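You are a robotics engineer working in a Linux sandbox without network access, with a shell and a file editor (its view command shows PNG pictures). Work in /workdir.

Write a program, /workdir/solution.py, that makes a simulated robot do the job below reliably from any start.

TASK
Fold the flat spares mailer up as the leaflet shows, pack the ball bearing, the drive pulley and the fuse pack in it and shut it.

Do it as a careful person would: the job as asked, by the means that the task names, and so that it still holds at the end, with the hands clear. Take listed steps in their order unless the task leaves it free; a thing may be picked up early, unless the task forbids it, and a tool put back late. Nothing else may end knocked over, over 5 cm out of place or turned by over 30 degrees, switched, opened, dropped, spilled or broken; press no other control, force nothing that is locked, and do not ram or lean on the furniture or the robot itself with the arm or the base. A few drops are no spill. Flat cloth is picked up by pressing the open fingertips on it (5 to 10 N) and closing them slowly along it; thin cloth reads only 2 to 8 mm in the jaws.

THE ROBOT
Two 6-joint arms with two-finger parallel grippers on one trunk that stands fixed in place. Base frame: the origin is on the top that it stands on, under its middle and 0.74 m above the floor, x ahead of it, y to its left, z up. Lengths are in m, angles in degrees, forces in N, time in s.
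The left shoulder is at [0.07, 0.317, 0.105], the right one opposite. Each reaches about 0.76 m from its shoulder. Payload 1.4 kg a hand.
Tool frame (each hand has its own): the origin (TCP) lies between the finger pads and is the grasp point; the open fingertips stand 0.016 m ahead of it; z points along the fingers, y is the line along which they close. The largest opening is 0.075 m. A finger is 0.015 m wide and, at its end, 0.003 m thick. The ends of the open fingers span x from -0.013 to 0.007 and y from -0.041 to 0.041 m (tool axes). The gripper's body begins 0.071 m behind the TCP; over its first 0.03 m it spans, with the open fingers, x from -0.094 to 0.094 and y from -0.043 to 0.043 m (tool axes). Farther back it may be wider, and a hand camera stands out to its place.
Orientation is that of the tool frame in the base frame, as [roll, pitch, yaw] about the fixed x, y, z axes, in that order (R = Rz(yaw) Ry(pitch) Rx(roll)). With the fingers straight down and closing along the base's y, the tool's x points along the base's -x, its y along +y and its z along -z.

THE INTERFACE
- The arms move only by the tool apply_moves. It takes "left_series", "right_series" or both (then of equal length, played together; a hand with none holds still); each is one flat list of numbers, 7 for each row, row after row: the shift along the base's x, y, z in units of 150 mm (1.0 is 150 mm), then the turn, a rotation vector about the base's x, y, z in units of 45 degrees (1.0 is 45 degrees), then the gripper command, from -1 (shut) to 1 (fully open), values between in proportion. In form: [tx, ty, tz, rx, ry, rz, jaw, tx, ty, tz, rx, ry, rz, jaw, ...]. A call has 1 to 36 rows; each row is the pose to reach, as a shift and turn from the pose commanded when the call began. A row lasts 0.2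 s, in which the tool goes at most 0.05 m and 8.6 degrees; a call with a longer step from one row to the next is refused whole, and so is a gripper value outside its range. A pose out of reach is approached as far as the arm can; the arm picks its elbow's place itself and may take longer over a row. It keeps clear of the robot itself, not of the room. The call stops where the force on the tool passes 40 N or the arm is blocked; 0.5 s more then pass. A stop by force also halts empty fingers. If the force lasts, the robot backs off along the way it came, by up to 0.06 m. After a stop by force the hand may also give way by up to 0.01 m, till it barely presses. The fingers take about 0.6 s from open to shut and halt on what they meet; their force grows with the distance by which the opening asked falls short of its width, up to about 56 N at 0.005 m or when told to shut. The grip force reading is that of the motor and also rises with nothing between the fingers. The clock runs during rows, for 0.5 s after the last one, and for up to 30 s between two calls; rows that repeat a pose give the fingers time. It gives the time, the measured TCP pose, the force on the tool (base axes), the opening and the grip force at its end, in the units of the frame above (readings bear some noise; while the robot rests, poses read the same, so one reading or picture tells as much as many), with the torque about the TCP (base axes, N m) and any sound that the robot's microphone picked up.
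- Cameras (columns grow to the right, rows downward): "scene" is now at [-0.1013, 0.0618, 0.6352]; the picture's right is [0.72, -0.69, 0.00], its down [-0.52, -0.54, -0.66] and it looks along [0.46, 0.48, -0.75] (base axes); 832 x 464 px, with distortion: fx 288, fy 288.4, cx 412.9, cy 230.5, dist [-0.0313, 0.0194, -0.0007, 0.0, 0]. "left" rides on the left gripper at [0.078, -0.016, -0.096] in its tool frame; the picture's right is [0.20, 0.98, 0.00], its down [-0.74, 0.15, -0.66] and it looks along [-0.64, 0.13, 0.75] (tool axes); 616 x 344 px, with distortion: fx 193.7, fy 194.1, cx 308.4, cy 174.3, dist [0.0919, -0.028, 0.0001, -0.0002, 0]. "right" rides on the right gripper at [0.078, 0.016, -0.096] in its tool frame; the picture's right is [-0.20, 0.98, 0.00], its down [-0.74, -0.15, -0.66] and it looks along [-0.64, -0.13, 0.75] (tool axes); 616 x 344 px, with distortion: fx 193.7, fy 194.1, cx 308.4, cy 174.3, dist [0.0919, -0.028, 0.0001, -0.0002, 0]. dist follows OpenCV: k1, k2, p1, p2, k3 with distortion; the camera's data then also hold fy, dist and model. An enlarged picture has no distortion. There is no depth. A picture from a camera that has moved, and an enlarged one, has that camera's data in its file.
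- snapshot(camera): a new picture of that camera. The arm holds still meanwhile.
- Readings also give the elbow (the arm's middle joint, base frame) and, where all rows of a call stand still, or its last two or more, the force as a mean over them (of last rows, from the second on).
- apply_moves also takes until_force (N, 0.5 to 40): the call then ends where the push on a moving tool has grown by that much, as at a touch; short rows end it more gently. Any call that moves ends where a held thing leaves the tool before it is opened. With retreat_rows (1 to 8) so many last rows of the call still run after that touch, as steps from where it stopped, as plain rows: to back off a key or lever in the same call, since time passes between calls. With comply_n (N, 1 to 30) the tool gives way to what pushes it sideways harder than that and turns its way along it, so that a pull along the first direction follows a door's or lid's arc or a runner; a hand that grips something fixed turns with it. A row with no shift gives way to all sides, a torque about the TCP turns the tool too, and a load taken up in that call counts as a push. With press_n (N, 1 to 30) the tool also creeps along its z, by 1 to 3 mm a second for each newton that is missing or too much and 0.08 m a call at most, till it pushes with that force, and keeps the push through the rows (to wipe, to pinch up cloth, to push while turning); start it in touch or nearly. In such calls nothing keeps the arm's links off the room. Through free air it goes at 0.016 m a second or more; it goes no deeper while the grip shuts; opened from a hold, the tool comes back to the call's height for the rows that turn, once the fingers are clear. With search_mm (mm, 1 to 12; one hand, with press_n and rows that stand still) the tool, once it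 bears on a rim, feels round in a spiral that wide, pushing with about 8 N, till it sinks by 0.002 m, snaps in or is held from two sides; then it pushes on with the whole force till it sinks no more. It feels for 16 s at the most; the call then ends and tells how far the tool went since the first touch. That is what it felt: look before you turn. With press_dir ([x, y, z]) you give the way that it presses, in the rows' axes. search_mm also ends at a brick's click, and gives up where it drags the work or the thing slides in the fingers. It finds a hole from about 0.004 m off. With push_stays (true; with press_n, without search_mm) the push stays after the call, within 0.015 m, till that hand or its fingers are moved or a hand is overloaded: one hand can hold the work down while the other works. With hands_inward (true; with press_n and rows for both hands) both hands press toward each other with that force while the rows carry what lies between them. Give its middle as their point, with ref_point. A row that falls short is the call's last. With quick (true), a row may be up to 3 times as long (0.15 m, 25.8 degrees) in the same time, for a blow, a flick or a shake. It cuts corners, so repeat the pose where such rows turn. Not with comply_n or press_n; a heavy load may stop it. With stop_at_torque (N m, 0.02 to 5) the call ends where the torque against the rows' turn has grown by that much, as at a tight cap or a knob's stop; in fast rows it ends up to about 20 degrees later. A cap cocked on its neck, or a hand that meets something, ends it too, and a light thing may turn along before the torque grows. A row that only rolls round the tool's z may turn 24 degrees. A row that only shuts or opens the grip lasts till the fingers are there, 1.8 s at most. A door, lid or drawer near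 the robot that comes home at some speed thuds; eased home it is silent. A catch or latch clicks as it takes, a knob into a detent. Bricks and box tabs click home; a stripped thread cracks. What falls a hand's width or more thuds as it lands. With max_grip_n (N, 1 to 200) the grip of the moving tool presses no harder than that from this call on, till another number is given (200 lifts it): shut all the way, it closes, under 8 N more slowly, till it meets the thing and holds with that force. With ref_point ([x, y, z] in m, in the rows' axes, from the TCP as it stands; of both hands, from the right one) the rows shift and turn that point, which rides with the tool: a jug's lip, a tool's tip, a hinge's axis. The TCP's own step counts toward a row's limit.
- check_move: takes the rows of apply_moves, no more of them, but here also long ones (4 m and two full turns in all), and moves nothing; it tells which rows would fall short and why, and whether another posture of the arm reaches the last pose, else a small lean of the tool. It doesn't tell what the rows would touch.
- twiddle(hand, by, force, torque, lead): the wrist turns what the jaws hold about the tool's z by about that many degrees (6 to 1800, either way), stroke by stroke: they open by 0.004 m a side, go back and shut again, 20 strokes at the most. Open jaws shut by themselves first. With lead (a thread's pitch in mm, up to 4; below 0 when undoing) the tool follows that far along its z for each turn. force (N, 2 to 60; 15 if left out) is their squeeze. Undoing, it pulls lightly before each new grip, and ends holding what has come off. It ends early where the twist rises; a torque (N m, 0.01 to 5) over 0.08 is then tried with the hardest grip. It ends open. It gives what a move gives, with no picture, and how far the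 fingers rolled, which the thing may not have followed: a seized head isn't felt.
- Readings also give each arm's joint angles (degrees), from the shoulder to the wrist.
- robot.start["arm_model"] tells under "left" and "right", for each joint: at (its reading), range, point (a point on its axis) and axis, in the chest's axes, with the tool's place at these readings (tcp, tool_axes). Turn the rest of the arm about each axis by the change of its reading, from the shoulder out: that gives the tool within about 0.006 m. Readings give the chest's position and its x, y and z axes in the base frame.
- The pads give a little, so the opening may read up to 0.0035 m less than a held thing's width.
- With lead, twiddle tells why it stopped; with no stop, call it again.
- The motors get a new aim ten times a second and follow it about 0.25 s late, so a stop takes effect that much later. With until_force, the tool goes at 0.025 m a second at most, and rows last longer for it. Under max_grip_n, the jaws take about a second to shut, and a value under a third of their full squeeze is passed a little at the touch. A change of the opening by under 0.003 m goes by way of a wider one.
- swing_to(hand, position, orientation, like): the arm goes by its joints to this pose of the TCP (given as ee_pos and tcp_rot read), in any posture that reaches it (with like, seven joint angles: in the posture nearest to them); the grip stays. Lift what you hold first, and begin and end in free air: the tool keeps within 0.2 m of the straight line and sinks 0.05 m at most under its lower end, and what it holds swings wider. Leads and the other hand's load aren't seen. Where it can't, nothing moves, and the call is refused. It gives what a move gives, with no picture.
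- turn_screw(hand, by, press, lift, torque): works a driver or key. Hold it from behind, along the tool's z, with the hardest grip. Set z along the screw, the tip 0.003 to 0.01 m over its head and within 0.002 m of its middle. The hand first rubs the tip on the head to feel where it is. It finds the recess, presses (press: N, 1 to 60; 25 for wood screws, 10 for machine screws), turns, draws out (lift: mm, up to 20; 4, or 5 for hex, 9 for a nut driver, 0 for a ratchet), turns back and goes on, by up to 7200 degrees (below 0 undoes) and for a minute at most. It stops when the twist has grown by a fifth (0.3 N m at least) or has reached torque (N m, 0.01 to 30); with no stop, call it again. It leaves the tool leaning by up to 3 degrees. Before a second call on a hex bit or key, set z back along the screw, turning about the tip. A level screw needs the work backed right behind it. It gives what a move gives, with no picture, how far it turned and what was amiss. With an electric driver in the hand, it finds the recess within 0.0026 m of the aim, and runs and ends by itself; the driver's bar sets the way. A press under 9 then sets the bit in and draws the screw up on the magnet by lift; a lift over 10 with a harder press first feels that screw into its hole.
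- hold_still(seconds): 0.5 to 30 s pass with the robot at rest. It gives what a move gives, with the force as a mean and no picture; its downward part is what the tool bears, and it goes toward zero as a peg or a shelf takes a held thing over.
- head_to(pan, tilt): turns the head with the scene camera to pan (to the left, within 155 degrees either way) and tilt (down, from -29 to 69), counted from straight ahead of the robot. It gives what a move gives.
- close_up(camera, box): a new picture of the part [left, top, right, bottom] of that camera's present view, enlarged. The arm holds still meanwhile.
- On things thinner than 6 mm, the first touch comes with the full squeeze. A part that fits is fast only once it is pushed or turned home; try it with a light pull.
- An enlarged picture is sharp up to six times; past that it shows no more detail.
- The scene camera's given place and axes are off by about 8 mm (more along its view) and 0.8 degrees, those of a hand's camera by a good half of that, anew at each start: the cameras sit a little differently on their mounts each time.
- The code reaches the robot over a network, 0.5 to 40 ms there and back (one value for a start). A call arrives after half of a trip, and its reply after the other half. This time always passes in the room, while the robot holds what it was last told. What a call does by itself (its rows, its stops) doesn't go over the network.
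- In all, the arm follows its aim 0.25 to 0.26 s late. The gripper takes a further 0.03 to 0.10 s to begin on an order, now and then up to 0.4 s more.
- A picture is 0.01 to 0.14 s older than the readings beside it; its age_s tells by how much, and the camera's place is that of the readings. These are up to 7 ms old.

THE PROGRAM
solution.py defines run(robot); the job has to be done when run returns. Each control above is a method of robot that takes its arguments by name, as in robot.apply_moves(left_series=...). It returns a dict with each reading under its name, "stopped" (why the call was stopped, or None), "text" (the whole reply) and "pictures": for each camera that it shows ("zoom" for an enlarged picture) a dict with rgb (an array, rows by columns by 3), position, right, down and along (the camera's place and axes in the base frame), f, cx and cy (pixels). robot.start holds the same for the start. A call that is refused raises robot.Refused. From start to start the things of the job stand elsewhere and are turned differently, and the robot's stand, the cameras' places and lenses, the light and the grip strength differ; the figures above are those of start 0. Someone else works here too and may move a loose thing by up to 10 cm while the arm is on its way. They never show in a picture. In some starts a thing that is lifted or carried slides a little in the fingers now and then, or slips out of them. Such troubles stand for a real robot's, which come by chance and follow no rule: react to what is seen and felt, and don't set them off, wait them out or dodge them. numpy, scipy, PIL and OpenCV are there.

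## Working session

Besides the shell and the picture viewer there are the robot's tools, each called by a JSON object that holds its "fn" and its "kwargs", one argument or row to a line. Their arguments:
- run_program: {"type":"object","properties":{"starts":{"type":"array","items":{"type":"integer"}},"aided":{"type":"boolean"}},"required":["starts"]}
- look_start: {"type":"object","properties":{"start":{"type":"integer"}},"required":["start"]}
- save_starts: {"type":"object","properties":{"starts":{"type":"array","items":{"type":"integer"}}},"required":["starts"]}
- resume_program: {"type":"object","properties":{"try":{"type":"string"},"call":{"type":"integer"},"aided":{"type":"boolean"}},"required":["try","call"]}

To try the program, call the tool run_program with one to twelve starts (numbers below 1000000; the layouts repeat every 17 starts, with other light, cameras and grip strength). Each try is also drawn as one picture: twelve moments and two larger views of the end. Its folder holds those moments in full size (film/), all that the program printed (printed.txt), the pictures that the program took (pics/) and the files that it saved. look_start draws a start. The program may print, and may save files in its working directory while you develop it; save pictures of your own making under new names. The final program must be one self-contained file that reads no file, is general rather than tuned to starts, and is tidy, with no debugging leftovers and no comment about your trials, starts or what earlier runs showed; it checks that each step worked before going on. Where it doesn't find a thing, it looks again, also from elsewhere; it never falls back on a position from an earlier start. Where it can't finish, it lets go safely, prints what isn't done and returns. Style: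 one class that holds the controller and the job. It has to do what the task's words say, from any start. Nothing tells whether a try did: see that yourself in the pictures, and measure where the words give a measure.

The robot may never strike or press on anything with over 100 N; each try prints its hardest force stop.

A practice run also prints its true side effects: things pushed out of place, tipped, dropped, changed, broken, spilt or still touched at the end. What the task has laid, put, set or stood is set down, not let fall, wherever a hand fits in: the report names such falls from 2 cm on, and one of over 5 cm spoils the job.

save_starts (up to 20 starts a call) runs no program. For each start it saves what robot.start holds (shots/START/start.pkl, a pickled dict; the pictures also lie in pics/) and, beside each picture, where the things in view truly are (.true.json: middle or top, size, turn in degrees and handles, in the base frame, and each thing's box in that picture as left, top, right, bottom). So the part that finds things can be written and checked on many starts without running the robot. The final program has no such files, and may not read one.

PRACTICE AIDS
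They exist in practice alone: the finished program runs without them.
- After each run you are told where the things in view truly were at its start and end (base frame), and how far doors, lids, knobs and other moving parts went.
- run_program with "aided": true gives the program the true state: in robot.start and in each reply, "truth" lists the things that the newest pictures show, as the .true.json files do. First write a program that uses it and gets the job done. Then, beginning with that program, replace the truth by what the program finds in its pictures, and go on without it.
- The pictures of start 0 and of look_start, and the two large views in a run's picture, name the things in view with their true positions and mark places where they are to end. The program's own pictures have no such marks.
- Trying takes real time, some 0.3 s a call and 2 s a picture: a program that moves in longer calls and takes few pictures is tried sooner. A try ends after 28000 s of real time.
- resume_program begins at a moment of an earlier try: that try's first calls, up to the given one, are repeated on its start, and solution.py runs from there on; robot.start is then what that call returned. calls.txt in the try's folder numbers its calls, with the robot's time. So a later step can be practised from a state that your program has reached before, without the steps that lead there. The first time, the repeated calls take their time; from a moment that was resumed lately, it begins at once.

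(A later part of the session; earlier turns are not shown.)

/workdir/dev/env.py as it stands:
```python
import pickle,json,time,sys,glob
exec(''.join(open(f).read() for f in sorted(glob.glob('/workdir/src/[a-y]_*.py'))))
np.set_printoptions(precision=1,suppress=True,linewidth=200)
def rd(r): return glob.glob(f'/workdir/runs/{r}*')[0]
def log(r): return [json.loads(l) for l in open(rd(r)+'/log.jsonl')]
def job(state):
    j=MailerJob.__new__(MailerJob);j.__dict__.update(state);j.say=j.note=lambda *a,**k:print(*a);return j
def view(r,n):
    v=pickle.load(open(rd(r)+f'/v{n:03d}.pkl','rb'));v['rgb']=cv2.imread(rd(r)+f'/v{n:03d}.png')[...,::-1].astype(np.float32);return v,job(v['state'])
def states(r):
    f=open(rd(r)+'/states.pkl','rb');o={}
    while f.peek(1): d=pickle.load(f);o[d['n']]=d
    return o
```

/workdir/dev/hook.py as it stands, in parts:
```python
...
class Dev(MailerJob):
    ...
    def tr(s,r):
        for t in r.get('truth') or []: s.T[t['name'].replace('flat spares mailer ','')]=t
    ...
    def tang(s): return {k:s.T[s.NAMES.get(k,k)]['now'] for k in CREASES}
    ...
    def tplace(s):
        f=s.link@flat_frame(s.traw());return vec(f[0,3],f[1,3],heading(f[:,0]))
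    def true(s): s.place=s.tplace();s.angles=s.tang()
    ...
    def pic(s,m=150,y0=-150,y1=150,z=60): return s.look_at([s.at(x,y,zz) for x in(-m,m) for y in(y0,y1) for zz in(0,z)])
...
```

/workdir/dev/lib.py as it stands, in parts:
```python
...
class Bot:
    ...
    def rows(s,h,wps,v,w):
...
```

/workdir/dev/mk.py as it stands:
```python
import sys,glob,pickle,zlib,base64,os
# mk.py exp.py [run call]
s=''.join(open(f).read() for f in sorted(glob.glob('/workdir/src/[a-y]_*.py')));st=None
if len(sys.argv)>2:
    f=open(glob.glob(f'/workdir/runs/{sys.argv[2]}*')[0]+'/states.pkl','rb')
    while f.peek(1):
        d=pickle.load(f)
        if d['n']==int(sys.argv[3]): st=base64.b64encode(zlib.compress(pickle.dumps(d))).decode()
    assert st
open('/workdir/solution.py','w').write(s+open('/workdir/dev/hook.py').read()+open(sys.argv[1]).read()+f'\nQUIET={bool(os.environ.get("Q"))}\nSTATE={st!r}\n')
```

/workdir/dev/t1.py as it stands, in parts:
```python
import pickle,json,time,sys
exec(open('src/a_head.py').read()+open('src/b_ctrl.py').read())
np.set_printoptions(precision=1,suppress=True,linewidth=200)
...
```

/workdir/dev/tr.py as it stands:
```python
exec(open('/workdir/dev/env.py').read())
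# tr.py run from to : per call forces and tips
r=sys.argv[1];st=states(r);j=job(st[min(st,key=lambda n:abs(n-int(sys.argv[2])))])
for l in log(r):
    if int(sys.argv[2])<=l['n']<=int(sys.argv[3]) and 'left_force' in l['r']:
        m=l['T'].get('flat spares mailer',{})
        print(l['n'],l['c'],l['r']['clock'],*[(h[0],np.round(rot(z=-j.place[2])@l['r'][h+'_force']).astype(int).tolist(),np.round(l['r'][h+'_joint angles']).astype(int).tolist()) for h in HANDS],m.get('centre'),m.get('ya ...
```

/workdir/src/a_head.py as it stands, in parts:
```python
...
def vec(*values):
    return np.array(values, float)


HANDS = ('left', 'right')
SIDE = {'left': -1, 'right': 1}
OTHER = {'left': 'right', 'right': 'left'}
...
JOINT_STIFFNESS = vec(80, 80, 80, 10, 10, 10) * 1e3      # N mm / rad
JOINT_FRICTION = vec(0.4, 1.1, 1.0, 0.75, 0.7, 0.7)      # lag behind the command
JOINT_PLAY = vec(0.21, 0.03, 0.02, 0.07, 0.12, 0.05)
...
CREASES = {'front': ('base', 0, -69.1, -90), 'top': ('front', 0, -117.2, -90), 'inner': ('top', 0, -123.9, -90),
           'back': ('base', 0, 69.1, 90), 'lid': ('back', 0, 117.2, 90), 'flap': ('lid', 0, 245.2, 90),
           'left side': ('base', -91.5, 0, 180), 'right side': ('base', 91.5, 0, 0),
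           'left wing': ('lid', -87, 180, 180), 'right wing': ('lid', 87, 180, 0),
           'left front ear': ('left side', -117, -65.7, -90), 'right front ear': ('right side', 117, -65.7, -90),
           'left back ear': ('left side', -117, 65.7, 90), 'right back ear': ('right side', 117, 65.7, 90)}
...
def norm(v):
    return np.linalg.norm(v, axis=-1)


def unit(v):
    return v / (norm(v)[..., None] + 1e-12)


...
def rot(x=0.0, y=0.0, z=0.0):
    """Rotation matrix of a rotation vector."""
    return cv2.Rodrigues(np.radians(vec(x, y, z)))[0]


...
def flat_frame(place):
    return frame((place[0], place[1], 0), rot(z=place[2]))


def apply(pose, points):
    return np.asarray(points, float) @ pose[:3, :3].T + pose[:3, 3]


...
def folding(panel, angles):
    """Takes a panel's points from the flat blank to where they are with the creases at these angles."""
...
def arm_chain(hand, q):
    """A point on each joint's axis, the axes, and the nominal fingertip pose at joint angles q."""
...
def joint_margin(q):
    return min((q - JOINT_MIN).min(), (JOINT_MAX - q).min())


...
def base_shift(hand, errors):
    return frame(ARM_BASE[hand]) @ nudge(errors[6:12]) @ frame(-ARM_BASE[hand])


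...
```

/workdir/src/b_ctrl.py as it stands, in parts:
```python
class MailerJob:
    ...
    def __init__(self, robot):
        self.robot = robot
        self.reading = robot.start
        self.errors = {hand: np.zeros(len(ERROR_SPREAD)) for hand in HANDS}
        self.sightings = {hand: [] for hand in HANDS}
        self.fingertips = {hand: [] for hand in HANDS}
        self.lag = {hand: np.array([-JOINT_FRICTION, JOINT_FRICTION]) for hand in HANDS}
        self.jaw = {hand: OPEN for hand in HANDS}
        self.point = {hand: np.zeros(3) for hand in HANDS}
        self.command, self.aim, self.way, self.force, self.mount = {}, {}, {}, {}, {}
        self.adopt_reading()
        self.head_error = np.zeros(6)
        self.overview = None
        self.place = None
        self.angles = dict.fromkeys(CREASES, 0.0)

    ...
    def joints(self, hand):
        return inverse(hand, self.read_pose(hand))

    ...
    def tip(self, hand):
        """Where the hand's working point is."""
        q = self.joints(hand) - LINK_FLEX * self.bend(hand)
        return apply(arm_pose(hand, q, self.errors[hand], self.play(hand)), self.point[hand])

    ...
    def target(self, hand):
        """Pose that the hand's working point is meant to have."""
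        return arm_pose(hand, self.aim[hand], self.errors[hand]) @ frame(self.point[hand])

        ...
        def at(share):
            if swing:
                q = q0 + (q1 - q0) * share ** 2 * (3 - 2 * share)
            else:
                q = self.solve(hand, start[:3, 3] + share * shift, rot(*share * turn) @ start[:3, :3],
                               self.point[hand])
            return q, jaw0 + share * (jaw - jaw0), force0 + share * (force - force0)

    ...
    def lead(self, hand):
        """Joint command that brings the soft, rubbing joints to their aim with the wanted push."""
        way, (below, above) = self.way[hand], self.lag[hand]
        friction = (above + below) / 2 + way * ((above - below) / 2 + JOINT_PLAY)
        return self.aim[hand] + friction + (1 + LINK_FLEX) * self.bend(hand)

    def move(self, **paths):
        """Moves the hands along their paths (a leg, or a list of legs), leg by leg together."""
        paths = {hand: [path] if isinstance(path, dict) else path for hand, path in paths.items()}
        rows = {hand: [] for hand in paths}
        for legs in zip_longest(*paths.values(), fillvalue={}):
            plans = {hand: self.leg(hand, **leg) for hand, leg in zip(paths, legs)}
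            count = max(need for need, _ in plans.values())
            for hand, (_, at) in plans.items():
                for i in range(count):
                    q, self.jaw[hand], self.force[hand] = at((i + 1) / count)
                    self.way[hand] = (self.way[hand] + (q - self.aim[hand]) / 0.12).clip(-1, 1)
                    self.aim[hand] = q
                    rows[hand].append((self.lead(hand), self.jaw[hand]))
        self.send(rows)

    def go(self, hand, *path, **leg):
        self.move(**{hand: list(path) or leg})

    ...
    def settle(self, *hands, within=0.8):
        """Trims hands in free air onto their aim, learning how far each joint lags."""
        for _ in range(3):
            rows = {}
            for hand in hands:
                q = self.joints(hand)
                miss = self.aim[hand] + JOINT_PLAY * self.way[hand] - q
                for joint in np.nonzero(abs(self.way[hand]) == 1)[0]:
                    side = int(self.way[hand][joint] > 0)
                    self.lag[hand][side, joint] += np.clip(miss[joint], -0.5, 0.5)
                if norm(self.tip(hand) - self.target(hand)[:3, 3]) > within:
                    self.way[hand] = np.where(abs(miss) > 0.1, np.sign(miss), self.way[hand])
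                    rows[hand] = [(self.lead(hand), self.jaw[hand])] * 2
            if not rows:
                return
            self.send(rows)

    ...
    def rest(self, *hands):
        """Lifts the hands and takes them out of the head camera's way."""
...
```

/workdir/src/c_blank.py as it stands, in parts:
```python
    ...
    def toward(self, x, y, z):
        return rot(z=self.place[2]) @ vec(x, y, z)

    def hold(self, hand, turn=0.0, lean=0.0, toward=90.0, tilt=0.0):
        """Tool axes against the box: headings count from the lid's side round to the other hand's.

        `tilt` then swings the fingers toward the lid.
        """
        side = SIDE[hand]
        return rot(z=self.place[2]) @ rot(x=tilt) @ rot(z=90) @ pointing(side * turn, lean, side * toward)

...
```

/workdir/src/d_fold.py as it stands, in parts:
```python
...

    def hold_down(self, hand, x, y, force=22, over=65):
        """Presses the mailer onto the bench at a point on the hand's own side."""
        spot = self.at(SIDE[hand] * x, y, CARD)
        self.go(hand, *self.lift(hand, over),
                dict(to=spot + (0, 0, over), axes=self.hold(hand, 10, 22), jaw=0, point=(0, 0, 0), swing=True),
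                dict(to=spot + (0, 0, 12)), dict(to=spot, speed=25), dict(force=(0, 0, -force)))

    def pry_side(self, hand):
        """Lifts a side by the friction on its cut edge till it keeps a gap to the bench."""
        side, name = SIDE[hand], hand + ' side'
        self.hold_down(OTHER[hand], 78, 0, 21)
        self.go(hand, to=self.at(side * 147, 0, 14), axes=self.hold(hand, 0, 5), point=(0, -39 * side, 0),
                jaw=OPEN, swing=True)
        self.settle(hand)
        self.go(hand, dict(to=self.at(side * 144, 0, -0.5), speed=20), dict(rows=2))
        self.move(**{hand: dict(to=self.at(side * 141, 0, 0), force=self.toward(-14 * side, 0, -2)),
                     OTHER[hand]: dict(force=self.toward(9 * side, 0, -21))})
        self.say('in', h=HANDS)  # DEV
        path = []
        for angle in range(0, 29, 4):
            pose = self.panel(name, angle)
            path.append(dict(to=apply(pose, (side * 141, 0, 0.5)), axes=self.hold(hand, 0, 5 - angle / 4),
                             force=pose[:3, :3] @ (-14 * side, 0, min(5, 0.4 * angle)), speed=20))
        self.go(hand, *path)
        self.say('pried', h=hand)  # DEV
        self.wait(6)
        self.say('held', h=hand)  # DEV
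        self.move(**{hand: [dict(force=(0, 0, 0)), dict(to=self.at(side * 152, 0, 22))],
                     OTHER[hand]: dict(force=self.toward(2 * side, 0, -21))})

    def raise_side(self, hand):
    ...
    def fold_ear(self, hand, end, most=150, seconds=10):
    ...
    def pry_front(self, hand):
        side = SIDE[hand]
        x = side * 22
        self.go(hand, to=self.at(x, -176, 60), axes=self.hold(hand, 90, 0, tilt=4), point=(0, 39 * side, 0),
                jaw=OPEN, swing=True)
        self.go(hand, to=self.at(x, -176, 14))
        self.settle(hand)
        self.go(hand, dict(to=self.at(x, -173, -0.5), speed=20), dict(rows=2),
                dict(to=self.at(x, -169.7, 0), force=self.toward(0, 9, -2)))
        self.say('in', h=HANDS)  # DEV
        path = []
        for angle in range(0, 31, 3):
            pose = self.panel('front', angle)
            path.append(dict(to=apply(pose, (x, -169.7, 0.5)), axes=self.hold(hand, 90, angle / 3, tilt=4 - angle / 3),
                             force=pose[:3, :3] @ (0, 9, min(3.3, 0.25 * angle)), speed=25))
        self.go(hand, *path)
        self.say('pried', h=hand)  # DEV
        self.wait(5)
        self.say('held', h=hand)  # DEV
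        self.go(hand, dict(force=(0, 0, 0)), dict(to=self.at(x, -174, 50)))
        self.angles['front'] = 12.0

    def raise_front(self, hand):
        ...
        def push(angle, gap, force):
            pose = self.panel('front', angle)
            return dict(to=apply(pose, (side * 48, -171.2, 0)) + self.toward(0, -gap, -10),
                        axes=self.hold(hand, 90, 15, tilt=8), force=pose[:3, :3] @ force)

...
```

```bash
cd /workdir && python3 - <<'EOF'
s=open('dev/tr.py').read()
s=s.replace("""        print(l['n'],l['c'],l['r']['clock'],*[(h[0],np.round(rot(z=-j.place[2])@l['r'][h+'_force']).astype(int).tolist(),np.round(l['r'][h+'_joint angles']).astype(int).tolist()) for h in HANDS],m.get('centre'),m.get('yaw'))""","""        j.reading=l['r']
        for k in('aim','command','way','force'): setattr(j,k,{h:vec(*v) for h,v in l[k].items()})
        B=lambda p:apply(np.linalg.inv(flat_frame(j.place)),p)
        print(l['n'],l['r']['clock'],*[f"{h[0]} aim{B(j.target(h)[:3,3])} tip{B(j.tip(h))} F{np.round(rot(z=-j.place[2])@l['r'][h+'_force']).astype(int)} q{j.joints(h).round().astype(int)} c{j.command[h].round().astype(int)}" for h in (sys.argv[4:] or HANDS)])""").replace("abs(n-int(sys.argv[2]))","abs(n-int(sys.argv[3]))")
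open('dev/tr.py','w').write(s)
EOF
python3 dev/tr.py 033 158 164 left; ls runs/033*/film
```

```text
158 395.6 l aim[ -22. -176.   60.] tip[ -19.1 -174.8   64. ] F[-3  1  0] q[-82   5 107  62   2   4] c[-82   6 107  62   3   5]
159 396.9 l aim[ -22. -176.   14.] tip[  -0.8 -168.5   38.5] F[-5 -5 18] q[-83   4 113  51   6   4] c[-82   9 117  51   3   4]
160 397.8 l aim[ -22. -176.   14.] tip[   1.  -168.8   36.9] F[-5 -8 18] q[-83   4 114  51   6   4] c[-82   9 118  52   1   5]
161 398.8 l aim[ -22. -176.   14.] tip[  -0.1 -168.6   34.1] F[-4 -9 21] q[-83   5 114  50   5   5] c[-81  10 118  53   0   5]
162 399.7 l aim[ -22. -176.   14.] tip[  -0.  -168.8   33.1] F[-5 -9 21] q[-83   5 114  50   5   4] c[-81  10 119  53   0   3]
163 402.2 l aim[ -22.  -169.7   -0. ] tip[   6.4 -154.8   23.8] F[-13 -18  20] q[-82   5 116  46   8   9] c[-77  12 119  47  10   9]
164 407.0 l aim[ -22.  -156.8   50.9] tip[ -18.3 -114.7   45.2] F[ 1 -2 -4] q[-67  -1 118  48  -1  17] c[-67  -2 116  49  -2  18]
00_111s.png
01_125s.png
02_142s.png
03_169s.png
04_191s.png
05_215s.png
06_258s.png
07_292s.png
08_328s.png
09_370s.png
10_413s.png
11_437s.png
```

View /workdir/runs/033_start4/film.png

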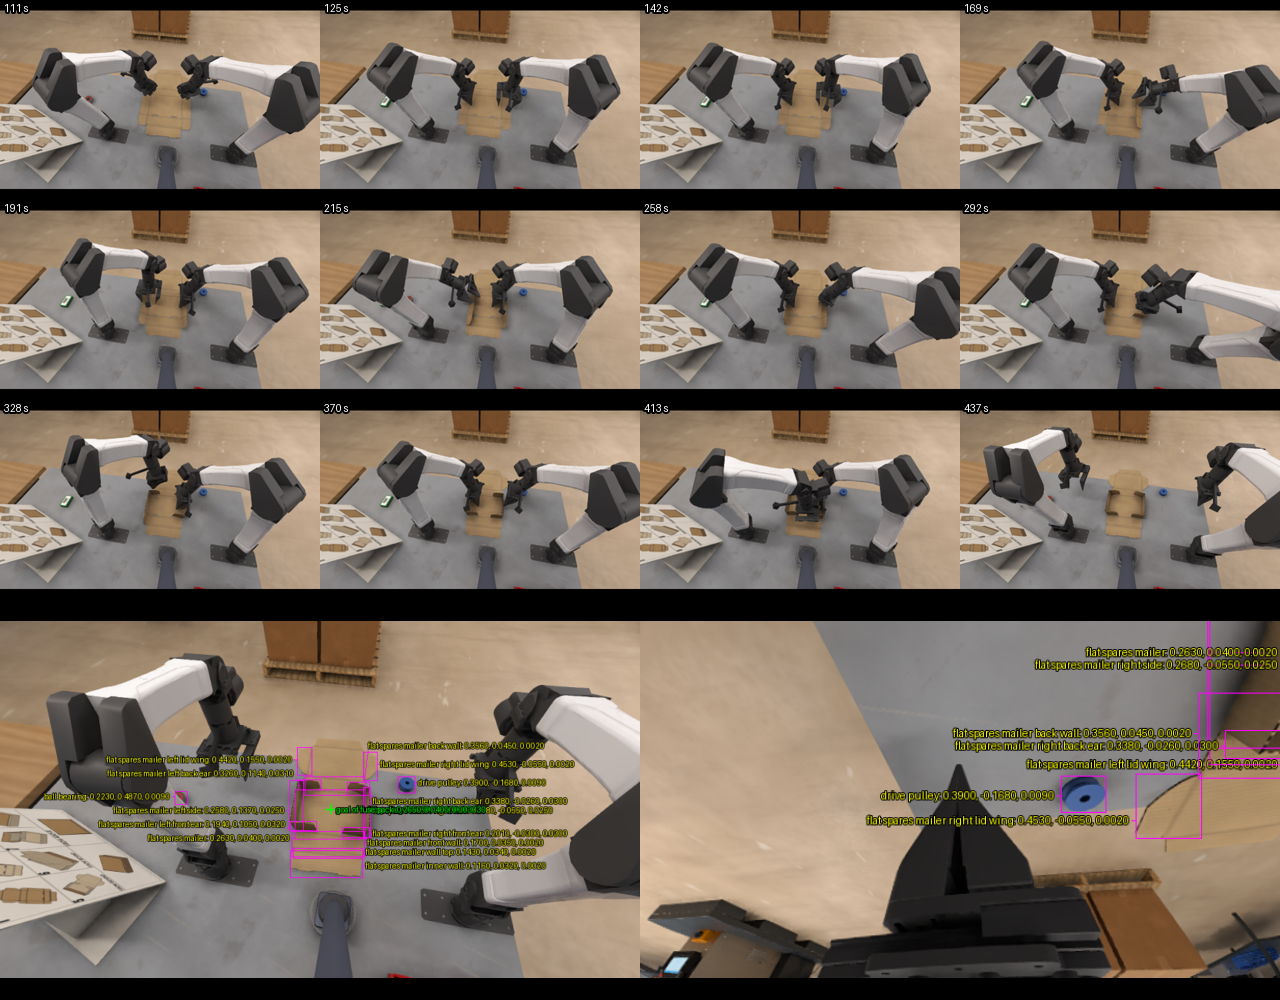

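```bash
cd /workdir && cat > dev/clr.py <<'EOF'

from scipy.spatial import cKDTree
def _grid(x,y,z,n=8):
    g=np.stack(np.meshgrid(*[np.linspace(a,b,max(2,int(abs(b-a)/n)+1)) for a,b in(x,y,z)]),-1).reshape(-1,3)
    return g[np.isin(g[:,0],x)|np.isin(g[:,1],y)|np.isin(g[:,2],z)]
_SPH=unit(np.random.RandomState(0).randn(150,3))
_FING=np.array([(x,y,-d) for d in np.arange(0,88,3.) for x in np.linspace(-4-min(d,75),6,int(min(d,75)/4)+3) for y in(0,2+.29*d)])
def cloud(j,h,q,jaw):
    e=j.errors[h];pv,sp,P=arm_chain(h,q+e[:6]);B=base_shift(h,e);cy=16*SIDE[h]
    c={'f+':_FING+(0,jaw/2,0),'f-':_FING*(1,-1,1)-(0,jaw/2,0),'body':np.vstack([_grid((-94,6),(-52,52),(-117,-87)),_grid((-80,-8),(-36,36),(-160,-117))]),
       'cam':np.vstack([_grid((64,94),(cy-14,cy+14),(-128,-96)),*[vec(78,cy,-122)*(1-t)+vec(-10,cy,-150)*t+8*_SPH[:12] for t in np.linspace(0,1,12)]])}
    c={k:apply(B@P,v) for k,v in c.items()}
    c['arm']=apply(B,np.vstack([pv[4]+35*_SPH,pv[4]+60*sp[4]+36*_SPH,pv[3]+42*_SPH,*[pv[3]+(pv[2]-pv[3])*t+38*_SPH[:50] for t in np.linspace(0,1,8)]]))
    c['own']=apply(B,np.vstack([*[pv[1]+(pv[2]-pv[1])*t+45*_SPH[:80] for t in np.linspace(0,1,8)],*[pv[0]-(0,0,z)+45*_SPH for z in(0,30,60)]]))
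    return c
def clearance(j,rows,lim=18):
    worst={}
    def put(k,d):
        if d<worst.get(k,lim): worst[k]=round(float(d))
    for row in rows:
        c={h:cloud(j,h,*row[h]) for h in HANDS}
        for a,A in c['left'].items():
            t=cKDTree(A)
            for b,Bb in c['right'].items(): put(f'L{a}-R{b}',t.query(Bb,distance_upper_bound=lim)[0].min())
        for h in HANDS:
            t=cKDTree(c[h]['own'])
            for a in('body','cam','arm','f+','f-'):
                if a[0]!='f': put(f'{h[0]}{a}-bench',c[h][a][:,2].min()+8)
                if a!='arm': put(f'{h[0]}{a}-own',t.query(c[h][a],distance_upper_bound=lim)[0].min())
                put(f'{h[0]}{a}-mast',norm(c[h][a][:,:2]).min()-40)
    return worst
EOF
cat > dev/dry.py <<'EOF'
# dry.py x.py run call : kinematic dry run with clearances
exec(open('/workdir/dev/env.py').read());exec(open('/workdir/dev/clr.py').read());W=dict;L='left'
class Dry(MailerJob):
    def __init__(s,st): s.__dict__.update(st);s.rows={h:[] for h in HANDS};s.t=0
    def call(s,c,**k): s.t+=k.get('seconds',0)
    def settle(s,*a,**k): s.t+=2
    def joints(s,h): return s.aim[h]
    def opening(s,h): return max(2,s.jaw[h])
    def lead(s,h):
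        s.rows[h].append((s.aim[h],s.jaw[h]));return super().lead(h)
    def send(s,rows):
        n=max(map(len,s.rows.values()));s.t+=.2*n+.5
        w=clearance(s,[{h:s.rows[h][i] if s.rows[h] else (s.aim[h],s.jaw[h]) for h in HANDS} for i in list(range(0,n,2))+[n-1]])
        for h in rows:
            q=min((q for q,_ in rows[h]),key=joint_margin);s.command[h]=rows[h][-1][0]
            if joint_margin(q)<8: w[h+' q']=q.round()
        f=sys._getframe()
        while f.f_code.co_name in('send','move','go'): f=f.f_back
        if w: print(f.f_code.co_name,{h[0]:s.box(s.target(h)[:3,3]).round().tolist() for h in rows},w)
        s.rows={h:[] for h in HANDS}
    def box(s,p): return apply(np.linalg.inv(flat_frame(s.place)),p)
    def say(s,*a,**k): pass
    note=pic=true=tie=say
exec(open(sys.argv[1]).read());s=Dry(states(sys.argv[2])[int(sys.argv[3])])
if len(sys.argv)>4: s.place=vec(*eval(sys.argv[4]))
main(s);print('dry time',round(s.t))
EOF
python3 - <<'EOF'
s=open('/workdir/src/d_fold.py').read()
s=s.replace("force=22, over=65):","force=22, over=65, turn=10, lean=22):").replace("self.hold(hand, 10, 22)","self.hold(hand, turn, lean)")
s=s.replace("axes=self.hold(hand, 90, 0, tilt=4)","axes=self.hold(hand, 90, 15, tilt=4)").replace("self.hold(hand, 90, angle / 3, tilt","self.hold(hand, 90, 15, tilt").replace("self.hold(hand, 90, 15, tilt=8)","self.hold(hand, 90, 28, tilt=8)")
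open('/workdir/src/d_fold.py','w').write(s)
EOF
cat > dev/x.py <<'EOF'
def main(s):
    h='right'
    s.hold_down(h,25,25,21,turn=90,lean=32)
    s.pry_front(L);s.say();s.true();s.raise_front(L);s.say();s.rest();s.pic();s.true();s.say()
EOF
python3 dev/dry.py dev/x.py 033 172
cat > dev/y.py <<'EOF'
def main(s):
    s.angles=dict.fromkeys(CREASES,0.)
    for h in HANDS: s.pry_side(h);s.rest()
    for h in HANDS: s.raise_side(h)
    for h in ('right','left'):
        s.hold_down(OTHER[h],50,-10,10)
        for e in (1,-1): s.fold_ear(h,e)
        s.rest()
EOF
python3 dev/dry.py dev/y.py 020 82
```

```text
pry_front {'l': [-22.0, -176.0, 60.0]} {'Lf+-Rbody': 11, 'lbody-mast': 9, 'lf--mast': -2}
pry_front {'l': [-22.0, -176.0, 14.0]} {'lbody-mast': 9, 'lf--mast': -2}
pry_front {'l': [-22.0, -170.0, -0.0]} {'lbody-mast': 10, 'lf--mast': -1}
pry_front {'l': [-22.0, -157.0, 51.0]} {'lbody-mast': 15, 'lf--mast': 5, 'Lf+-Rbody': 17}
pry_front {'l': [-22.0, -174.0, 50.0]} {'Lf+-Rbody': 17}
raise_front {'l': [-48.0, -176.0, 11.0]} {'lf--mast': 5, 'lbody-mast': 10, 'lcam-own': 17}
raise_front {'l': [-48.0, -68.0, 94.0]} {'lbody-mast': 13, 'lcam-own': 17, 'lf--mast': 13}
rest {'l': [-261.0, 14.0, 105.0], 'r': [338.0, -19.0, 105.0]} {'Lf+-Rbody': 9, 'Lbody-Rbody': 15}
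dry time 51
raise_side {'l': [-152.0, -0.0, 12.0]} {'lcam-own': 17}
raise_side {'l': [-125.0, -0.0, 1.0]} {'lbody-bench': 12}
raise_side {'r': [125.0, -0.0, 1.0]} {'rbody-bench': 12}
fold_ear {'r': [83.0, 41.0, 31.0]} {'Lbody-Rbody': 16}
fold_ear {'r': [79.0, 68.0, 77.0]} {'Lbody-Rbody': 17}
fold_ear {'l': [-83.0, 41.0, 31.0]} {'Lbody-Rbody': 16}
fold_ear {'l': [-79.0, 68.0, 77.0]} {'Lbody-Rbody': 17}
dry time 238
```

```bash
cd /workdir && python3 - <<'EOF'
exec(open('/workdir/dev/env.py').read())
j=job(states('033')[172]);print(j.errors,j.head_error)
EOF
python3 dev/mk.py dev/x.py 033 172
```

```text
{'left': array([ -0.1,  -0.4,  -0.8,   5.3,   1. ,   0.6,  -1.6,  -2.6, -12.5,  -0.4,  -1.1,  -0. ,  -0.8,   3. ,   5.3,   0.3,  -0.1,   0. ]), 'right': array([ -0. ,   0.3,  -0.4,  -0.3,   0.5,  -1.3, -20.6,  -2.3,  -6.2,   0.1,  -1.6,  -0. ,   0.6,   4.8,  10.1,  -0.1,   0.2,  -0.1])} [ 0.  -0.7 -2.9 -0.7 -0.4  0.3]
```

{"fn": "resume_program", "kwargs": {
  "try": "033_start4",
  "call": 172,
  "aided": true
}}

```text
start 4: the program ran to its end; ended at 469 s after 11 calls; force stops 0; side effects: kit box is still touched; picture: runs/034_start4/film.png
truly, at the start (base frame, m): flat spares mailer middle [0.258, 0.089, 0.002], turned -12.0 degrees; ball bearing middle [0.223, 0.487, 0.009], turned 112.0 degrees; flat spares mailer inside top [0.258, 0.09, 0.003], turned -12.0 degrees; drive pulley middle [0.384, -0.153, 0.009], turned -179.0 degrees; fuse pack middle [0.193, 0.609, 0.009], turned 1.0 degrees; flat spares mailer right lid wing middle [0.398, 0.248, 0.002], turned to 0.0 degrees (shut 90.0, open 0.0); flat spares mailer lid flap middle [0.312, 0.348, 0.002], turned to 0.0 degrees (shut 90.0, open 0.0); flat spares mailer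 lid middle [0.295, 0.266, 0.002], turned to -0.0 degrees (shut 90.0, open 0.0); flat spares mailer right back ear middle [0.39, 0.156, 0.002], turned to 0.0 degrees (shut 90.0, open 0.0); flat spares mailer back wall middle [0.277, 0.18, 0.002], turned to -0.0 degrees (shut 90.0, open 0.0); flat spares mailer left lid wing middle [0.193, 0.29, 0.002], turned to 0.0 degrees (shut 90.0, open 0.0); flat spares mailer right side middle [0.371, 0.065, 0.002], turned to 0.0 degrees (shut 90.0, open 0.0); flat spares mailer left back ear middle [0.164, 0.203, 0.002], turned to 0.0 degrees (shut 90.0, open 0.0); flat spares mailer right front ear middle [0.352, -0.028, 0.002], turned to -0.0 degrees (shut 90.0, open 0.0); flat spares mailer inner wall middle [0.228, -0.056, 0.002], turned to 0.0 degrees (shut 90.0, open 0.0); flat spares mailer left side middle [0.145, 0.112, 0.002], turned to 0.0 degrees (shut 90.0, open 0.0)
truly, at the end (base frame, m): flat spares mailer middle [0.263, 0.04, 0.001], turned -87.0 degrees; ball bearing middle [0.223, 0.487, 0.009], turned 112.0 degrees; flat spares mailer inside top [0.265, 0.04, 0.003], turned -87.0 degrees; drive pulley middle [0.39, -0.168, 0.009], turned -171.0 degrees; fuse pack middle [0.193, 0.609, 0.009], turned 1.0 degrees; flat spares mailer right back ear middle [0.338, -0.025, 0.03], turned to 77.6 degrees (shut 90.0, open 0.0); flat spares mailer inner wall middle [0.116, 0.032, 0.002], turned to 0.1 degrees (shut 90.0, open 0.0); flat spares mailer right side middle [0.268, -0.055, 0.025], turned to 80.2 degrees (shut 90.0, open 0.0); flat spares mailer wall top middle [0.143, 0.034, 0.002], turned to -0.1 degrees (shut 90.0, open 0.0); flat spares mailer back wall middle [0.356, 0.045, 0.002], turned to 0.2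 degrees (shut 90.0, open 0.0); flat spares mailer left front ear middle [0.194, 0.106, 0.032], turned to 89.3 degrees (shut 90.0, open 0.0); flat spares mailer front wall middle [0.17, 0.035, 0.002], turned to 0.0 degrees (shut 90.0, open 0.0); flat spares mailer right front ear middle [0.201, -0.03, 0.03], turned to 89.8 degrees (shut 90.0, open 0.0); flat spares mailer left back ear middle [0.326, 0.115, 0.031], turned to 88.3 degrees (shut 90.0, open 0.0); flat spares mailer left side middle [0.258, 0.138, 0.025], turned to 75.8 degrees (shut 90.0, open 0.0); flat spares mailer lid middle [0.444, 0.05, 0.002], turned to -0.2 degrees (shut 90.0, open 0.0)
truly, parts that move: flat spares mailer right lid wing turns from 90 (shut) to 0 (open) degrees: 0 at the start, 0 to 0.1 on the way, 0.1 at the end; flat spares mailer lid flap turns from 90 (shut) to 0 (open) degrees: 0 at the start, 0 to 0 on the way, 0 at the end; flat spares mailer lid turns from 90 (shut) to 0 (open) degrees: -0 at the start, -0.2 to -0 on the way, -0.2 at the end; flat spares mailer right back ear turns from 90 (shut) to 0 (open) degrees: 0 at the start, 0 to 85.8 on the way, 77.6 at the end; flat spares mailer back wall turns from 90 (shut) to 0 (open) degrees: -0 at the start, -0 to 0.2 on the way, 0.2 at the end; flat spares mailer left lid wing turns from 90 (shut) to 0 (open) degrees: 0 at the start, 0 to 0.3 on the way, 0.3 at the end; flat spares mailer right side turns from 90 (shut) to 0 (open) degrees: 0 at the start, 0 to 91.5 on the way, 80.2 at the end; flat spares mailer left back ear turns from 90 (shut) to 0 (open) degrees: 0 at the start, 0 to 88.5 on the way, 88.3 at the end
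[179] in l:[-28.2 -171.6 4.3] F[-3 -10 9] o75 r:[23.5 22.7 2.7] F[1 -1 24] o0 | 263,40,1,-87,0
[180] pried l:[-21.7 -119.4 42.] F[-5 -5 -2] o75 | 263,40,1,-87,0
[181] held l:[-23.3 -120.1 43.] F[-5 -5 -2] o75 | 263,40,1,-87,0
[182] | 263,40,1,-87,0
  >>183 left hand out of reach, approached as far as the arm can: row 6 (row 6: the arm would meet the robot's body; short by 0.003 m and 0.0 degrees)
[183] FAILED a hand fell short of its path l:[-54.5 -184.1 2.2] F[-1 -2 10] o75 r:[28.3 18.7 -3.4] F[1 0 24] o0 | 263,40,1,-87,0
FAILED 183 a hand fell short of its path
[183] end t= 469.1 | 263,40,1,-87,0
```

```bash
cd /workdir && python3 dev/tr.py 034 173 180 | sed 's/ c\[[^]]*\]//g'
```

```text
173 444.6 l aim[-221.8   12.1  105. ] tip[-226.4   10.2  103. ] F[ 1 -3 -2] q[  2  -6 111  74   0   0] r aim[25.  25.   3.2] tip[23.5 22.8  3.2] F[ 0 -1 24] q[ 48  17 113  29  23 -39]
174 448.7 l aim[ -22. -176.   60.] tip[ -32.4 -173.4   55. ] F[3 2 1] q[-80 -10 123  49   1   6] r aim[25.  25.   3.2] tip[23.6 22.7  2.8] F[ 2  1 24] q[ 48  17 113  29  23 -39]
175 450.1 l aim[ -22. -176.   14.] tip[ -39.4 -175.     2.6] F[0 1 2] q[-81  -6 132  38   1   6] r aim[25.  25.   3.2] tip[23.6 22.7  2.8] F[ 1  0 24] q[ 48  17 113  29  23 -39]
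176 451.0 l aim[ -22. -176.   14.] tip[ -19.2 -179.4   18.9] F[ 0  0 -3] q[-81  -8 130  37  -1   6] r aim[25.  25.   3.2] tip[23.6 22.7  2.8] F[ 1  0 24] q[ 48  17 113  29  23 -39]
177 451.9 l aim[ -22. -176.   14.] tip[ -29.4 -177.9    5.9] F[0 2 3] q[-81  -6 132  37   0   5] r aim[25.  25.   3.2] tip[23.6 22.7  2.8] F[ 1  1 24] q[ 48  17 113  29  23 -39]
178 452.8 l aim[ -22. -176.   14.] tip[ -28.4 -175.9   11. ] F[-1  1 -3] q[-81  -7 131  38   1   6] r aim[25.  25.   3.2] tip[23.6 22.7  2.8] F[ 2 -1 24] q[ 48  17 113  29  23 -39]
179 455.4 l aim[ -22.  -169.7   -0. ] tip[ -28.2 -171.6    4.3] F[ -3 -10   9] q[-78  -6 132  36  -1   7] r aim[25.  25.   3.2] tip[23.5 22.7  2.7] F[ 1 -1 24] q[ 48  17 113  29  22 -39]
180 460.2 l aim[ -22.  -156.8   50.9] tip[ -21.7 -119.4   42. ] F[-5 -5 -2] q[-67  -5 123  44  -3  17] r aim[25.  25.   3.2] tip[23.4 22.8  2.8] F[ 1  1 24] q[ 48  17 113  29  22 -39]
```

```bash
cd /workdir && python3 - <<'EOF'
exec(open('/workdir/dev/env.py').read())
np.set_printoptions(precision=2)
for r,n in(('020',82),('032',150),('033',172)):
    j=job(states(r)[n]);print(*[j.lag[h].ravel() for h in HANDS],sep='\n')
# lag statistics in free air
for h in HANDS:
  A=[]
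  for r in('020','032'):
    for l in log(r):
        if l['c']=='apply_moves' and not any(l['force'][h]):
            j.reading=l['r'];A.append((vec(*l['command'][h])-j.joints(h),vec(*l['way'][h])))
  D,Wy=map(np.array,zip(*A))
  for sg in(-1,1): print(h,sg,*[np.percentile(D[Wy[:,k]==sg,k],[15,50,85]) for k in range(6)])
EOF
```

```text
[-0.41 -0.85 -1.27 -0.84 -1.14 -0.83  0.48  1.    0.78  0.26  1.01  1.23]
[-0.58 -1.44 -1.35 -0.83 -0.71 -1.43  0.22  1.27  0.96  0.79  1.21  0.7 ]
[-0.33 -0.89 -1.32 -0.24 -1.34 -0.78  0.22  0.71  0.59  0.71  1.    0.67]
[-0.42 -1.09 -0.92 -1.   -0.75 -0.55  0.59  0.91  0.55  0.47  0.99  0.9 ]
[ 0.17 -0.89 -1.32 -0.13 -2.34 -0.78  1.22  2.21  2.09  1.71  1.    0.72]
[-0.42 -1.09 -0.92 -1.   -0.75 -0.55  0.59  0.91  0.55  0.47  0.99  0.9 ]
left -1 [-0.49 -0.38 -0.28] [-1.01 -0.85 -0.5 ] [-1.32 -1.14 -0.76] [-1.07 -0.68 -0.32] [-1.44 -0.95 -0.84] [-1.14 -0.89 -0.53]
left 1 [0.22 0.35 0.59] [0.54 0.77 0.93] [0.55 0.72 0.82] [0.48 0.65 0.88] [0.64 0.72 1.  ] [0.51 0.67 1.19]
right -1 [-0.63 -0.45 -0.31] [-1.37 -0.99 -0.72] [-1.23 -0.99 -0.82] [-1.23 -0.98 -0.7 ] [-0.82 -0.66 -0.54] [-1.07 -0.77 -0.44]
right 1 [0.26 0.37 0.49] [0.69 0.9  1.09] [0.59 0.76 1.04] [0.49 0.61 1.  ] [0.75 1.03 1.48] [0.5  0.63 0.94]
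```

```bash
cd /workdir && python3 - <<'EOF'
s=open('src/a_head.py').read()
s=s.replace("JOINT_FRICTION = vec(0.4, 1.1, 1.0, 0.75, 0.7, 0.7)      # lag behind the command","""# How far a joint lags behind its command, going down and going up.
JOINT_LAG = np.array([(-0.42, -0.92, -1.06, -0.83, -0.8, -0.83), (0.36, 0.83, 0.74, 0.63, 0.85, 0.65)])""")
open('src/a_head.py','w').write(s)
s=open('src/b_ctrl.py').read()
s=s.replace("self.lag = {hand: np.array([-JOINT_FRICTION, JOINT_FRICTION]) for hand in HANDS}","""self.lag = {hand: JOINT_LAG.copy() for hand in HANDS}
        self.trim = {hand: np.zeros((2, 6)) for hand in HANDS}""")
s=s.replace("self.way[hand], self.lag[hand]\n","self.way[hand], self.lag[hand] + self.trim[hand]\n")
s=s.replace("""                    self.aim[hand] = q
""","""                    self.trim[hand] *= np.exp(-abs(q - self.aim[hand]).max() / 12)
                    self.aim[hand] = q
""")
s=s.replace("""                    self.lag[hand][side, joint] += np.clip(miss[joint], -0.5, 0.5)
""","""                    self.lag[hand][side, joint] += 0.15 * np.clip(miss[joint], -0.5, 0.5)
                    self.trim[hand][side, joint] += 0.85 * np.clip(miss[joint], -0.5, 0.5)
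""")
open('src/b_ctrl.py','w').write(s)
s=open('dev/dry.py').read()
s=s.replace("s.__dict__.update(st);","s.trim={h:np.zeros((2,6)) for h in HANDS};s.__dict__.update(st);")
open('dev/dry.py','w').write(s)
EOF
cat > dev/x.py <<'EOF'
def main(s):
    h='right';s.lag={k:JOINT_LAG.copy() for k in HANDS}
    s.hold_down(h,0,25,5,turn=90,lean=32);s.go(h,to=s.at(0,52,3),force=(2.5,0,-5),speed=25);s.true();s.say(s.place)
    s.hold_down(h,25,25,21,over=15,turn=90,lean=32)
    s.pry_front(L);s.say();s.true()
    if s.angles['front']<5: return
    s.raise_front(L);s.say();s.rest();s.pic();s.true();s.say()
EOF
python3 dev/mk.py dev/x.py 033 172
```

```text
(no output)
```

{"fn": "resume_program", "kwargs": {
  "try": "033_start4",
  "call": 172,
  "aided": true
}}

```text
start 4: the program ran to its end; ended at 472 s after 12 calls; force stops 0; side effects: kit box is still touched; picture: runs/035_start4/film.png
truly, at the start (base frame, m): flat spares mailer middle [0.258, 0.089, 0.002], turned -12.0 degrees; ball bearing middle [0.223, 0.487, 0.009], turned 112.0 degrees; flat spares mailer inside top [0.258, 0.09, 0.003], turned -12.0 degrees; drive pulley middle [0.384, -0.153, 0.009], turned -179.0 degrees; fuse pack middle [0.193, 0.609, 0.009], turned 1.0 degrees; flat spares mailer right lid wing middle [0.398, 0.248, 0.002], turned to 0.0 degrees (shut 90.0, open 0.0); flat spares mailer lid flap middle [0.312, 0.348, 0.002], turned to 0.0 degrees (shut 90.0, open 0.0); flat spares mailer lid middle [0.295, 0.266, 0.002], turned to -0.0 degrees (shut 90.0, open 0.0); flat spares mailer right back ear middle [0.39, 0.156, 0.002], turned to 0.0 degrees (shut 90.0, open 0.0); flat spares mailer back wall middle [0.277, 0.18, 0.002], turned to -0.0 degrees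 (shut 90.0, open 0.0); flat spares mailer left lid wing middle [0.193, 0.29, 0.002], turned to 0.0 degrees (shut 90.0, open 0.0); flat spares mailer right side middle [0.371, 0.065, 0.002], turned to 0.0 degrees (shut 90.0, open 0.0); flat spares mailer left back ear middle [0.164, 0.203, 0.002], turned to 0.0 degrees (shut 90.0, open 0.0); flat spares mailer right front ear middle [0.352, -0.028, 0.002], turned to -0.0 degrees (shut 90.0, open 0.0); flat spares mailer inner wall middle [0.228, -0.056, 0.002], turned to 0.0 degrees (shut 90.0, open 0.0); flat spares mailer left side middle [0.145, 0.112, 0.002], turned to 0.0 degrees (shut 90.0, open 0.0)
truly, at the end (base frame, m): flat spares mailer middle [0.289, 0.044, 0.001], turned -89.0 degrees; ball bearing middle [0.223, 0.487, 0.009], turned 112.0 degrees; flat spares mailer inside top [0.291, 0.044, 0.003], turned -89.0 degrees; drive pulley middle [0.39, -0.168, 0.009], turned -171.0 degrees; fuse pack middle [0.193, 0.609, 0.009], turned 1.0 degrees; flat spares mailer inner wall middle [0.142, 0.042, 0.003], turned to 0.3 degrees (shut 90.0, open 0.0); flat spares mailer right back ear middle [0.362, -0.024, 0.03], turned to 77.6 degrees (shut 90.0, open 0.0); flat spares mailer wall top middle [0.168, 0.042, 0.002], turned to 0.1 degrees (shut 90.0, open 0.0); flat spares mailer right side middle [0.291, -0.051, 0.025], turned to 80.2 degrees (shut 90.0, open 0.0); flat spares mailer front wall middle [0.196, 0.043, 0.002], turned to 1.0 degrees (shut 90.0, open 0.0); flat spares mailer back wall middle [0.382, 0.046, 0.002], turned to 0.1 degrees (shut 90.0, open 0.0); flat spares mailer left front ear middle [0.222, 0.112, 0.032], turned to 89.1 degrees (shut 90.0, open 0.0); flat spares mailer right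 front ear middle [0.225, -0.024, 0.03], turned to 89.7 degrees (shut 90.0, open 0.0); flat spares mailer left back ear middle [0.354, 0.116, 0.031], turned to 88.3 degrees (shut 90.0, open 0.0); flat spares mailer left side middle [0.287, 0.141, 0.025], turned to 76.7 degrees (shut 90.0, open 0.0); flat spares mailer lid middle [0.47, 0.048, 0.002], turned to -0.2 degrees (shut 90.0, open 0.0)
truly, parts that move: flat spares mailer right lid wing turns from 90 (shut) to 0 (open) degrees: 0 at the start, 0 to 0.1 on the way, 0.1 at the end; flat spares mailer lid flap turns from 90 (shut) to 0 (open) degrees: 0 at the start, 0 to 0 on the way, 0 at the end; flat spares mailer lid turns from 90 (shut) to 0 (open) degrees: -0 at the start, -0.2 to -0 on the way, -0.2 at the end; flat spares mailer right back ear turns from 90 (shut) to 0 (open) degrees: 0 at the start, 0 to 77.6 on the way, 77.6 at the end; flat spares mailer back wall turns from 90 (shut) to 0 (open) degrees: -0 at the start, -0 to 0.1 on the way, 0.1 at the end; flat spares mailer left lid wing turns from 90 (shut) to 0 (open) degrees: 0 at the start, 0 to 0.3 on the way, 0.3 at the end; flat spares mailer right side turns from 90 (shut) to 0 (open) degrees: 0 at the start, 0 to 80.2 on the way, 80.2 at the end; flat spares mailer left back ear turns from 90 (shut) to 0 (open) degrees: 0 at the start, 0 to 88.3 on the way, 88.3 at the end
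[174] [264.9 41.8 -87.2] | 283,43,2,-87,0
[181] in l:[-24.2 -171.2 2.] F[-5 -12 3] o75 r:[23.8 21.1 4.1] F[0 1 25] o0 | 283,43,1,-87,0
[182] pried l:[-26. -135.7 46.] F[-6 -3 -2] o75 | 289,44,1,-89,0 fw=1
[183] held l:[-16.5 -116.1 46.9] F[-5 -5 -2] o75 | 289,44,1,-89,0
[184] | 289,44,1,-89,0
[184] end t= 471.7 | 289,44,1,-89,0
```

```bash
cd /workdir && python3 - <<'EOF'
s=open('dev/hook.py').read()
s=s.replace("    def box(s,p)",'''    def trace(s,h,name,*path):
        o=''
        for l in path:
            s.go(h,l);p=s.box(s.tip(h));F=rot(z=-s.place[2])@s.reading[h+"_force"];a=s.tang();q=apply(np.linalg.inv(flat_frame(s.tplace())@folding(name,a)),s.tip(h))
            o+=f'{q[0]:.0f},{q[1]:.1f},{q[2]:.1f} F{F[0]:.0f},{F[1]:.0f},{F[2]:.0f} '+'/'.join(f'{a[k]:.0f}' for k in ({'inner':('front','top','inner')}.get(name,[name])))+' ; '
        s.say(o)
    def box(s,p)''')
open('dev/hook.py','w').write(s)
s=open('src/d_fold.py').read()
s=s.replace("""dict(rows=2),
                dict(to=self.at(x, -169.7, 0), force=self.toward(0, 9, -2)))
""","""dict(rows=2))
        self.move(**{hand: dict(to=self.at(x, -169.7, 0), force=self.toward(0, 10, -2)),
                     OTHER[hand]: dict(force=self.toward(0, -6, -21))})
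""")
s=s.replace("""(0, 9, min(3.3, 0.25 * angle)), speed=25))
        self.go(hand, *path)""","""(0, 10, min(3.3, 0.25 * angle)), speed=25))
        self.trace(hand, 'inner', *path)""")
s=s.replace("self.go(hand, dict(force=(0, 0, 0)), dict(to=self.at(x, -174, 50)))","""self.move(**{hand: [dict(force=(0, 0, 0)), dict(to=self.at(x, -174, 50))],
                     OTHER[hand]: dict(force=self.toward(0, -2, -21))})""")
s=s.replace("self.hold(hand, 90, 15, tilt","self.hold(hand, 90, 8, tilt").replace("x = side * 22","x = side * 15")
open('src/d_fold.py','w').write(s)
EOF
sed -i 's/    note=pic=true=tie=say/&\n    def trace(s,h,n,*p): s.go(h,*p)/' dev/dry.py
cat > dev/x.py <<'EOF'
def main(s):
    h='right'
    s.hold_down(h,18,32,21,over=15,turn=90,lean=32)
    s.pry_front(L);s.say();s.true()
    if s.angles['front']<5: return
    s.raise_front(L);s.say();s.rest();s.pic();s.true();s.say()
EOF
python3 dev/dry.py dev/x.py 035 174; python3 dev/mk.py dev/x.py 035 174
```

```text
pry_front {'l': [-15.0, -176.0, 60.0]} {'Lf+-Rbody': 2, 'Lbody-Rbody': 13}
raise_front {'l': [-48.0, -176.0, 11.0]} {'lcam-own': 15}
raise_front {'l': [-48.0, -68.0, 94.0]} {'lcam-own': 16}
rest {'l': [-259.0, -7.0, 105.0], 'r': [340.0, -37.0, 105.0]} {'Lf+-Rbody': 3, 'Lf+-Rf+': 15, 'Lbody-Rbody': 11}
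dry time 48
```

{"fn": "resume_program", "kwargs": {
  "try": "035_start4",
  "call": 174,
  "aided": true
}}

```text
start 4: the program ran to its end; ended at 469 s after 17 calls; force stops 0; side effects: kit box is still touched; kit box inner is still touched; picture: runs/036_start4/film.png
truly, at the start (base frame, m): flat spares mailer middle [0.258, 0.089, 0.002], turned -12.0 degrees; ball bearing middle [0.223, 0.487, 0.009], turned 112.0 degrees; flat spares mailer inside top [0.258, 0.09, 0.003], turned -12.0 degrees; drive pulley middle [0.384, -0.153, 0.009], turned -179.0 degrees; fuse pack middle [0.193, 0.609, 0.009], turned 1.0 degrees; flat spares mailer right lid wing middle [0.398, 0.248, 0.002], turned to 0.0 degrees (shut 90.0, open 0.0); flat spares mailer lid flap middle [0.312, 0.348, 0.002], turned to 0.0 degrees (shut 90.0, open 0.0); flat spares mailer lid middle [0.295, 0.266, 0.002], turned to -0.0 degrees (shut 90.0, open 0.0); flat spares mailer right back ear middle [0.39, 0.156, 0.002], turned to 0.0 degrees (shut 90.0, open 0.0); flat spares mailer back wall middle [0.277, 0.18, 0.002], turned to -0.0 degrees (shut 90.0, open 0.0); flat spares mailer left lid wing middle [0.193, 0.29, 0.002], turned to 0.0 degrees (shut 90.0, open 0.0); flat spares mailer right side middle [0.371, 0.065, 0.002], turned to 0.0 degrees (shut 90.0, open 0.0); flat spares mailer left back ear middle [0.164, 0.203, 0.002], turned to 0.0 degrees (shut 90.0, open 0.0); flat spares mailer right front ear middle [0.352, -0.028, 0.002], turned to -0.0 degrees (shut 90.0, open 0.0); flat spares mailer inner wall middle [0.228, -0.056, 0.002], turned to 0.0 degrees (shut 90.0, open 0.0); flat spares mailer left side middle [0.145, 0.112, 0.002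], turned to 0.0 degrees (shut 90.0, open 0.0)
truly, at the end (base frame, m): flat spares mailer middle [0.284, 0.043, 0.001], turned -87.0 degrees; ball bearing middle [0.223, 0.487, 0.009], turned 112.0 degrees; flat spares mailer inside top [0.285, 0.043, 0.003], turned -87.0 degrees; drive pulley middle [0.39, -0.168, 0.009], turned -171.0 degrees; fuse pack middle [0.193, 0.609, 0.009], turned 1.0 degrees; flat spares mailer inner wall middle [0.14, 0.037, 0.02], turned to 10.1 degrees (shut 90.0, open 0.0); flat spares mailer wall top middle [0.164, 0.038, 0.008], turned to 10.8 degrees (shut 90.0, open 0.0); flat spares mailer front wall middle [0.191, 0.039, 0.004], turned to 6.5 degrees (shut 90.0, open 0.0); flat spares mailer right back ear middle [0.358, -0.023, 0.03], turned to 77.6 degrees (shut 90.0, open 0.0); flat spares mailer back wall middle [0.377, 0.048, 0.002], turned to 0.1 degrees (shut 90.0, open 0.0); flat spares mailer right side middle [0.288, -0.052, 0.025], turned to 80.2 degrees (shut 90.0, open 0.0); flat spares mailer left front ear middle [0.214, 0.109, 0.032], turned to 89.1 degrees (shut 90.0, open 0.0); flat spares mailer right front ear middle [0.221, -0.026, 0.03], turned to 89.7 degrees (shut 90.0, open 0.0); flat spares mailer left back ear middle [0.347, 0.117, 0.031], turned to 88.3 degrees (shut 90.0, open 0.0); flat spares mailer left side middle [0.279, 0.14, 0.025], turned to 76.7 degrees (shut 90.0, open 0.0); flat spares mailer lid middle [0.465, 0.052, 0.002], turned to -0.1 degrees (shut 90.0, open 0.0)
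truly, parts that move: flat spares mailer right lid wing turns from 90 (shut) to 0 (open) degrees: 0 at the start, 0 to 0.1 on the way, 0.1 at the end; flat spares mailer lid flap turns from 90 (shut) to 0 (open) degrees: 0 at the start, 0 to 0 on the way, 0 at the end; flat spares mailer lid turns from 90 (shut) to 0 (open) degrees: -0 at the start, -0.2 to -0 on the way, -0.1 at the end; flat spares mailer right back ear turns from 90 (shut) to 0 (open) degrees: 0 at the start, 0 to 77.6 on the way, 77.6 at the end; flat spares mailer back wall turns from 90 (shut) to 0 (open) degrees: -0 at the start, -0 to 0.1 on the way, 0.1 at the end; flat spares mailer left lid wing turns from 90 (shut) to 0 (open) degrees: 0 at the start, 0 to 0.3 on the way, 0.3 at the end; flat spares mailer right side turns from 90 (shut) to 0 (open) degrees: 0 at the start, 0 to 80.2 on the way, 80.2 at the end; flat spares mailer left back ear turns from 90 (shut) to 0 (open) degrees: 0 at the start, 0 to 88.3 on the way, 88.3 at the end
[182] in l:[-17.1 -171.1 1.9] F[-4 -14 3] o75 r:[16.5 29.3 4.] F[0 3 24] o0 | 283,43,1,-87,0
  >>191 left hand out of reach, approached as far as the arm can: row 2 (row 2: the arm would meet the other arm; short by 0.004 m and 1.0 degrees)
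[191] FAILED a hand fell short of its path l:[-18.2 -159.4 31.] F[-2 -13 -2] o75 r:[21.3 22.1 -3.4] F[0 4 24] o0 | 284,43,1,-87,0 fw=6 iw=10 wt=11
FAILED 191 a hand fell short of its path
[191] end t= 468.6 | 284,43,1,-87,0
```

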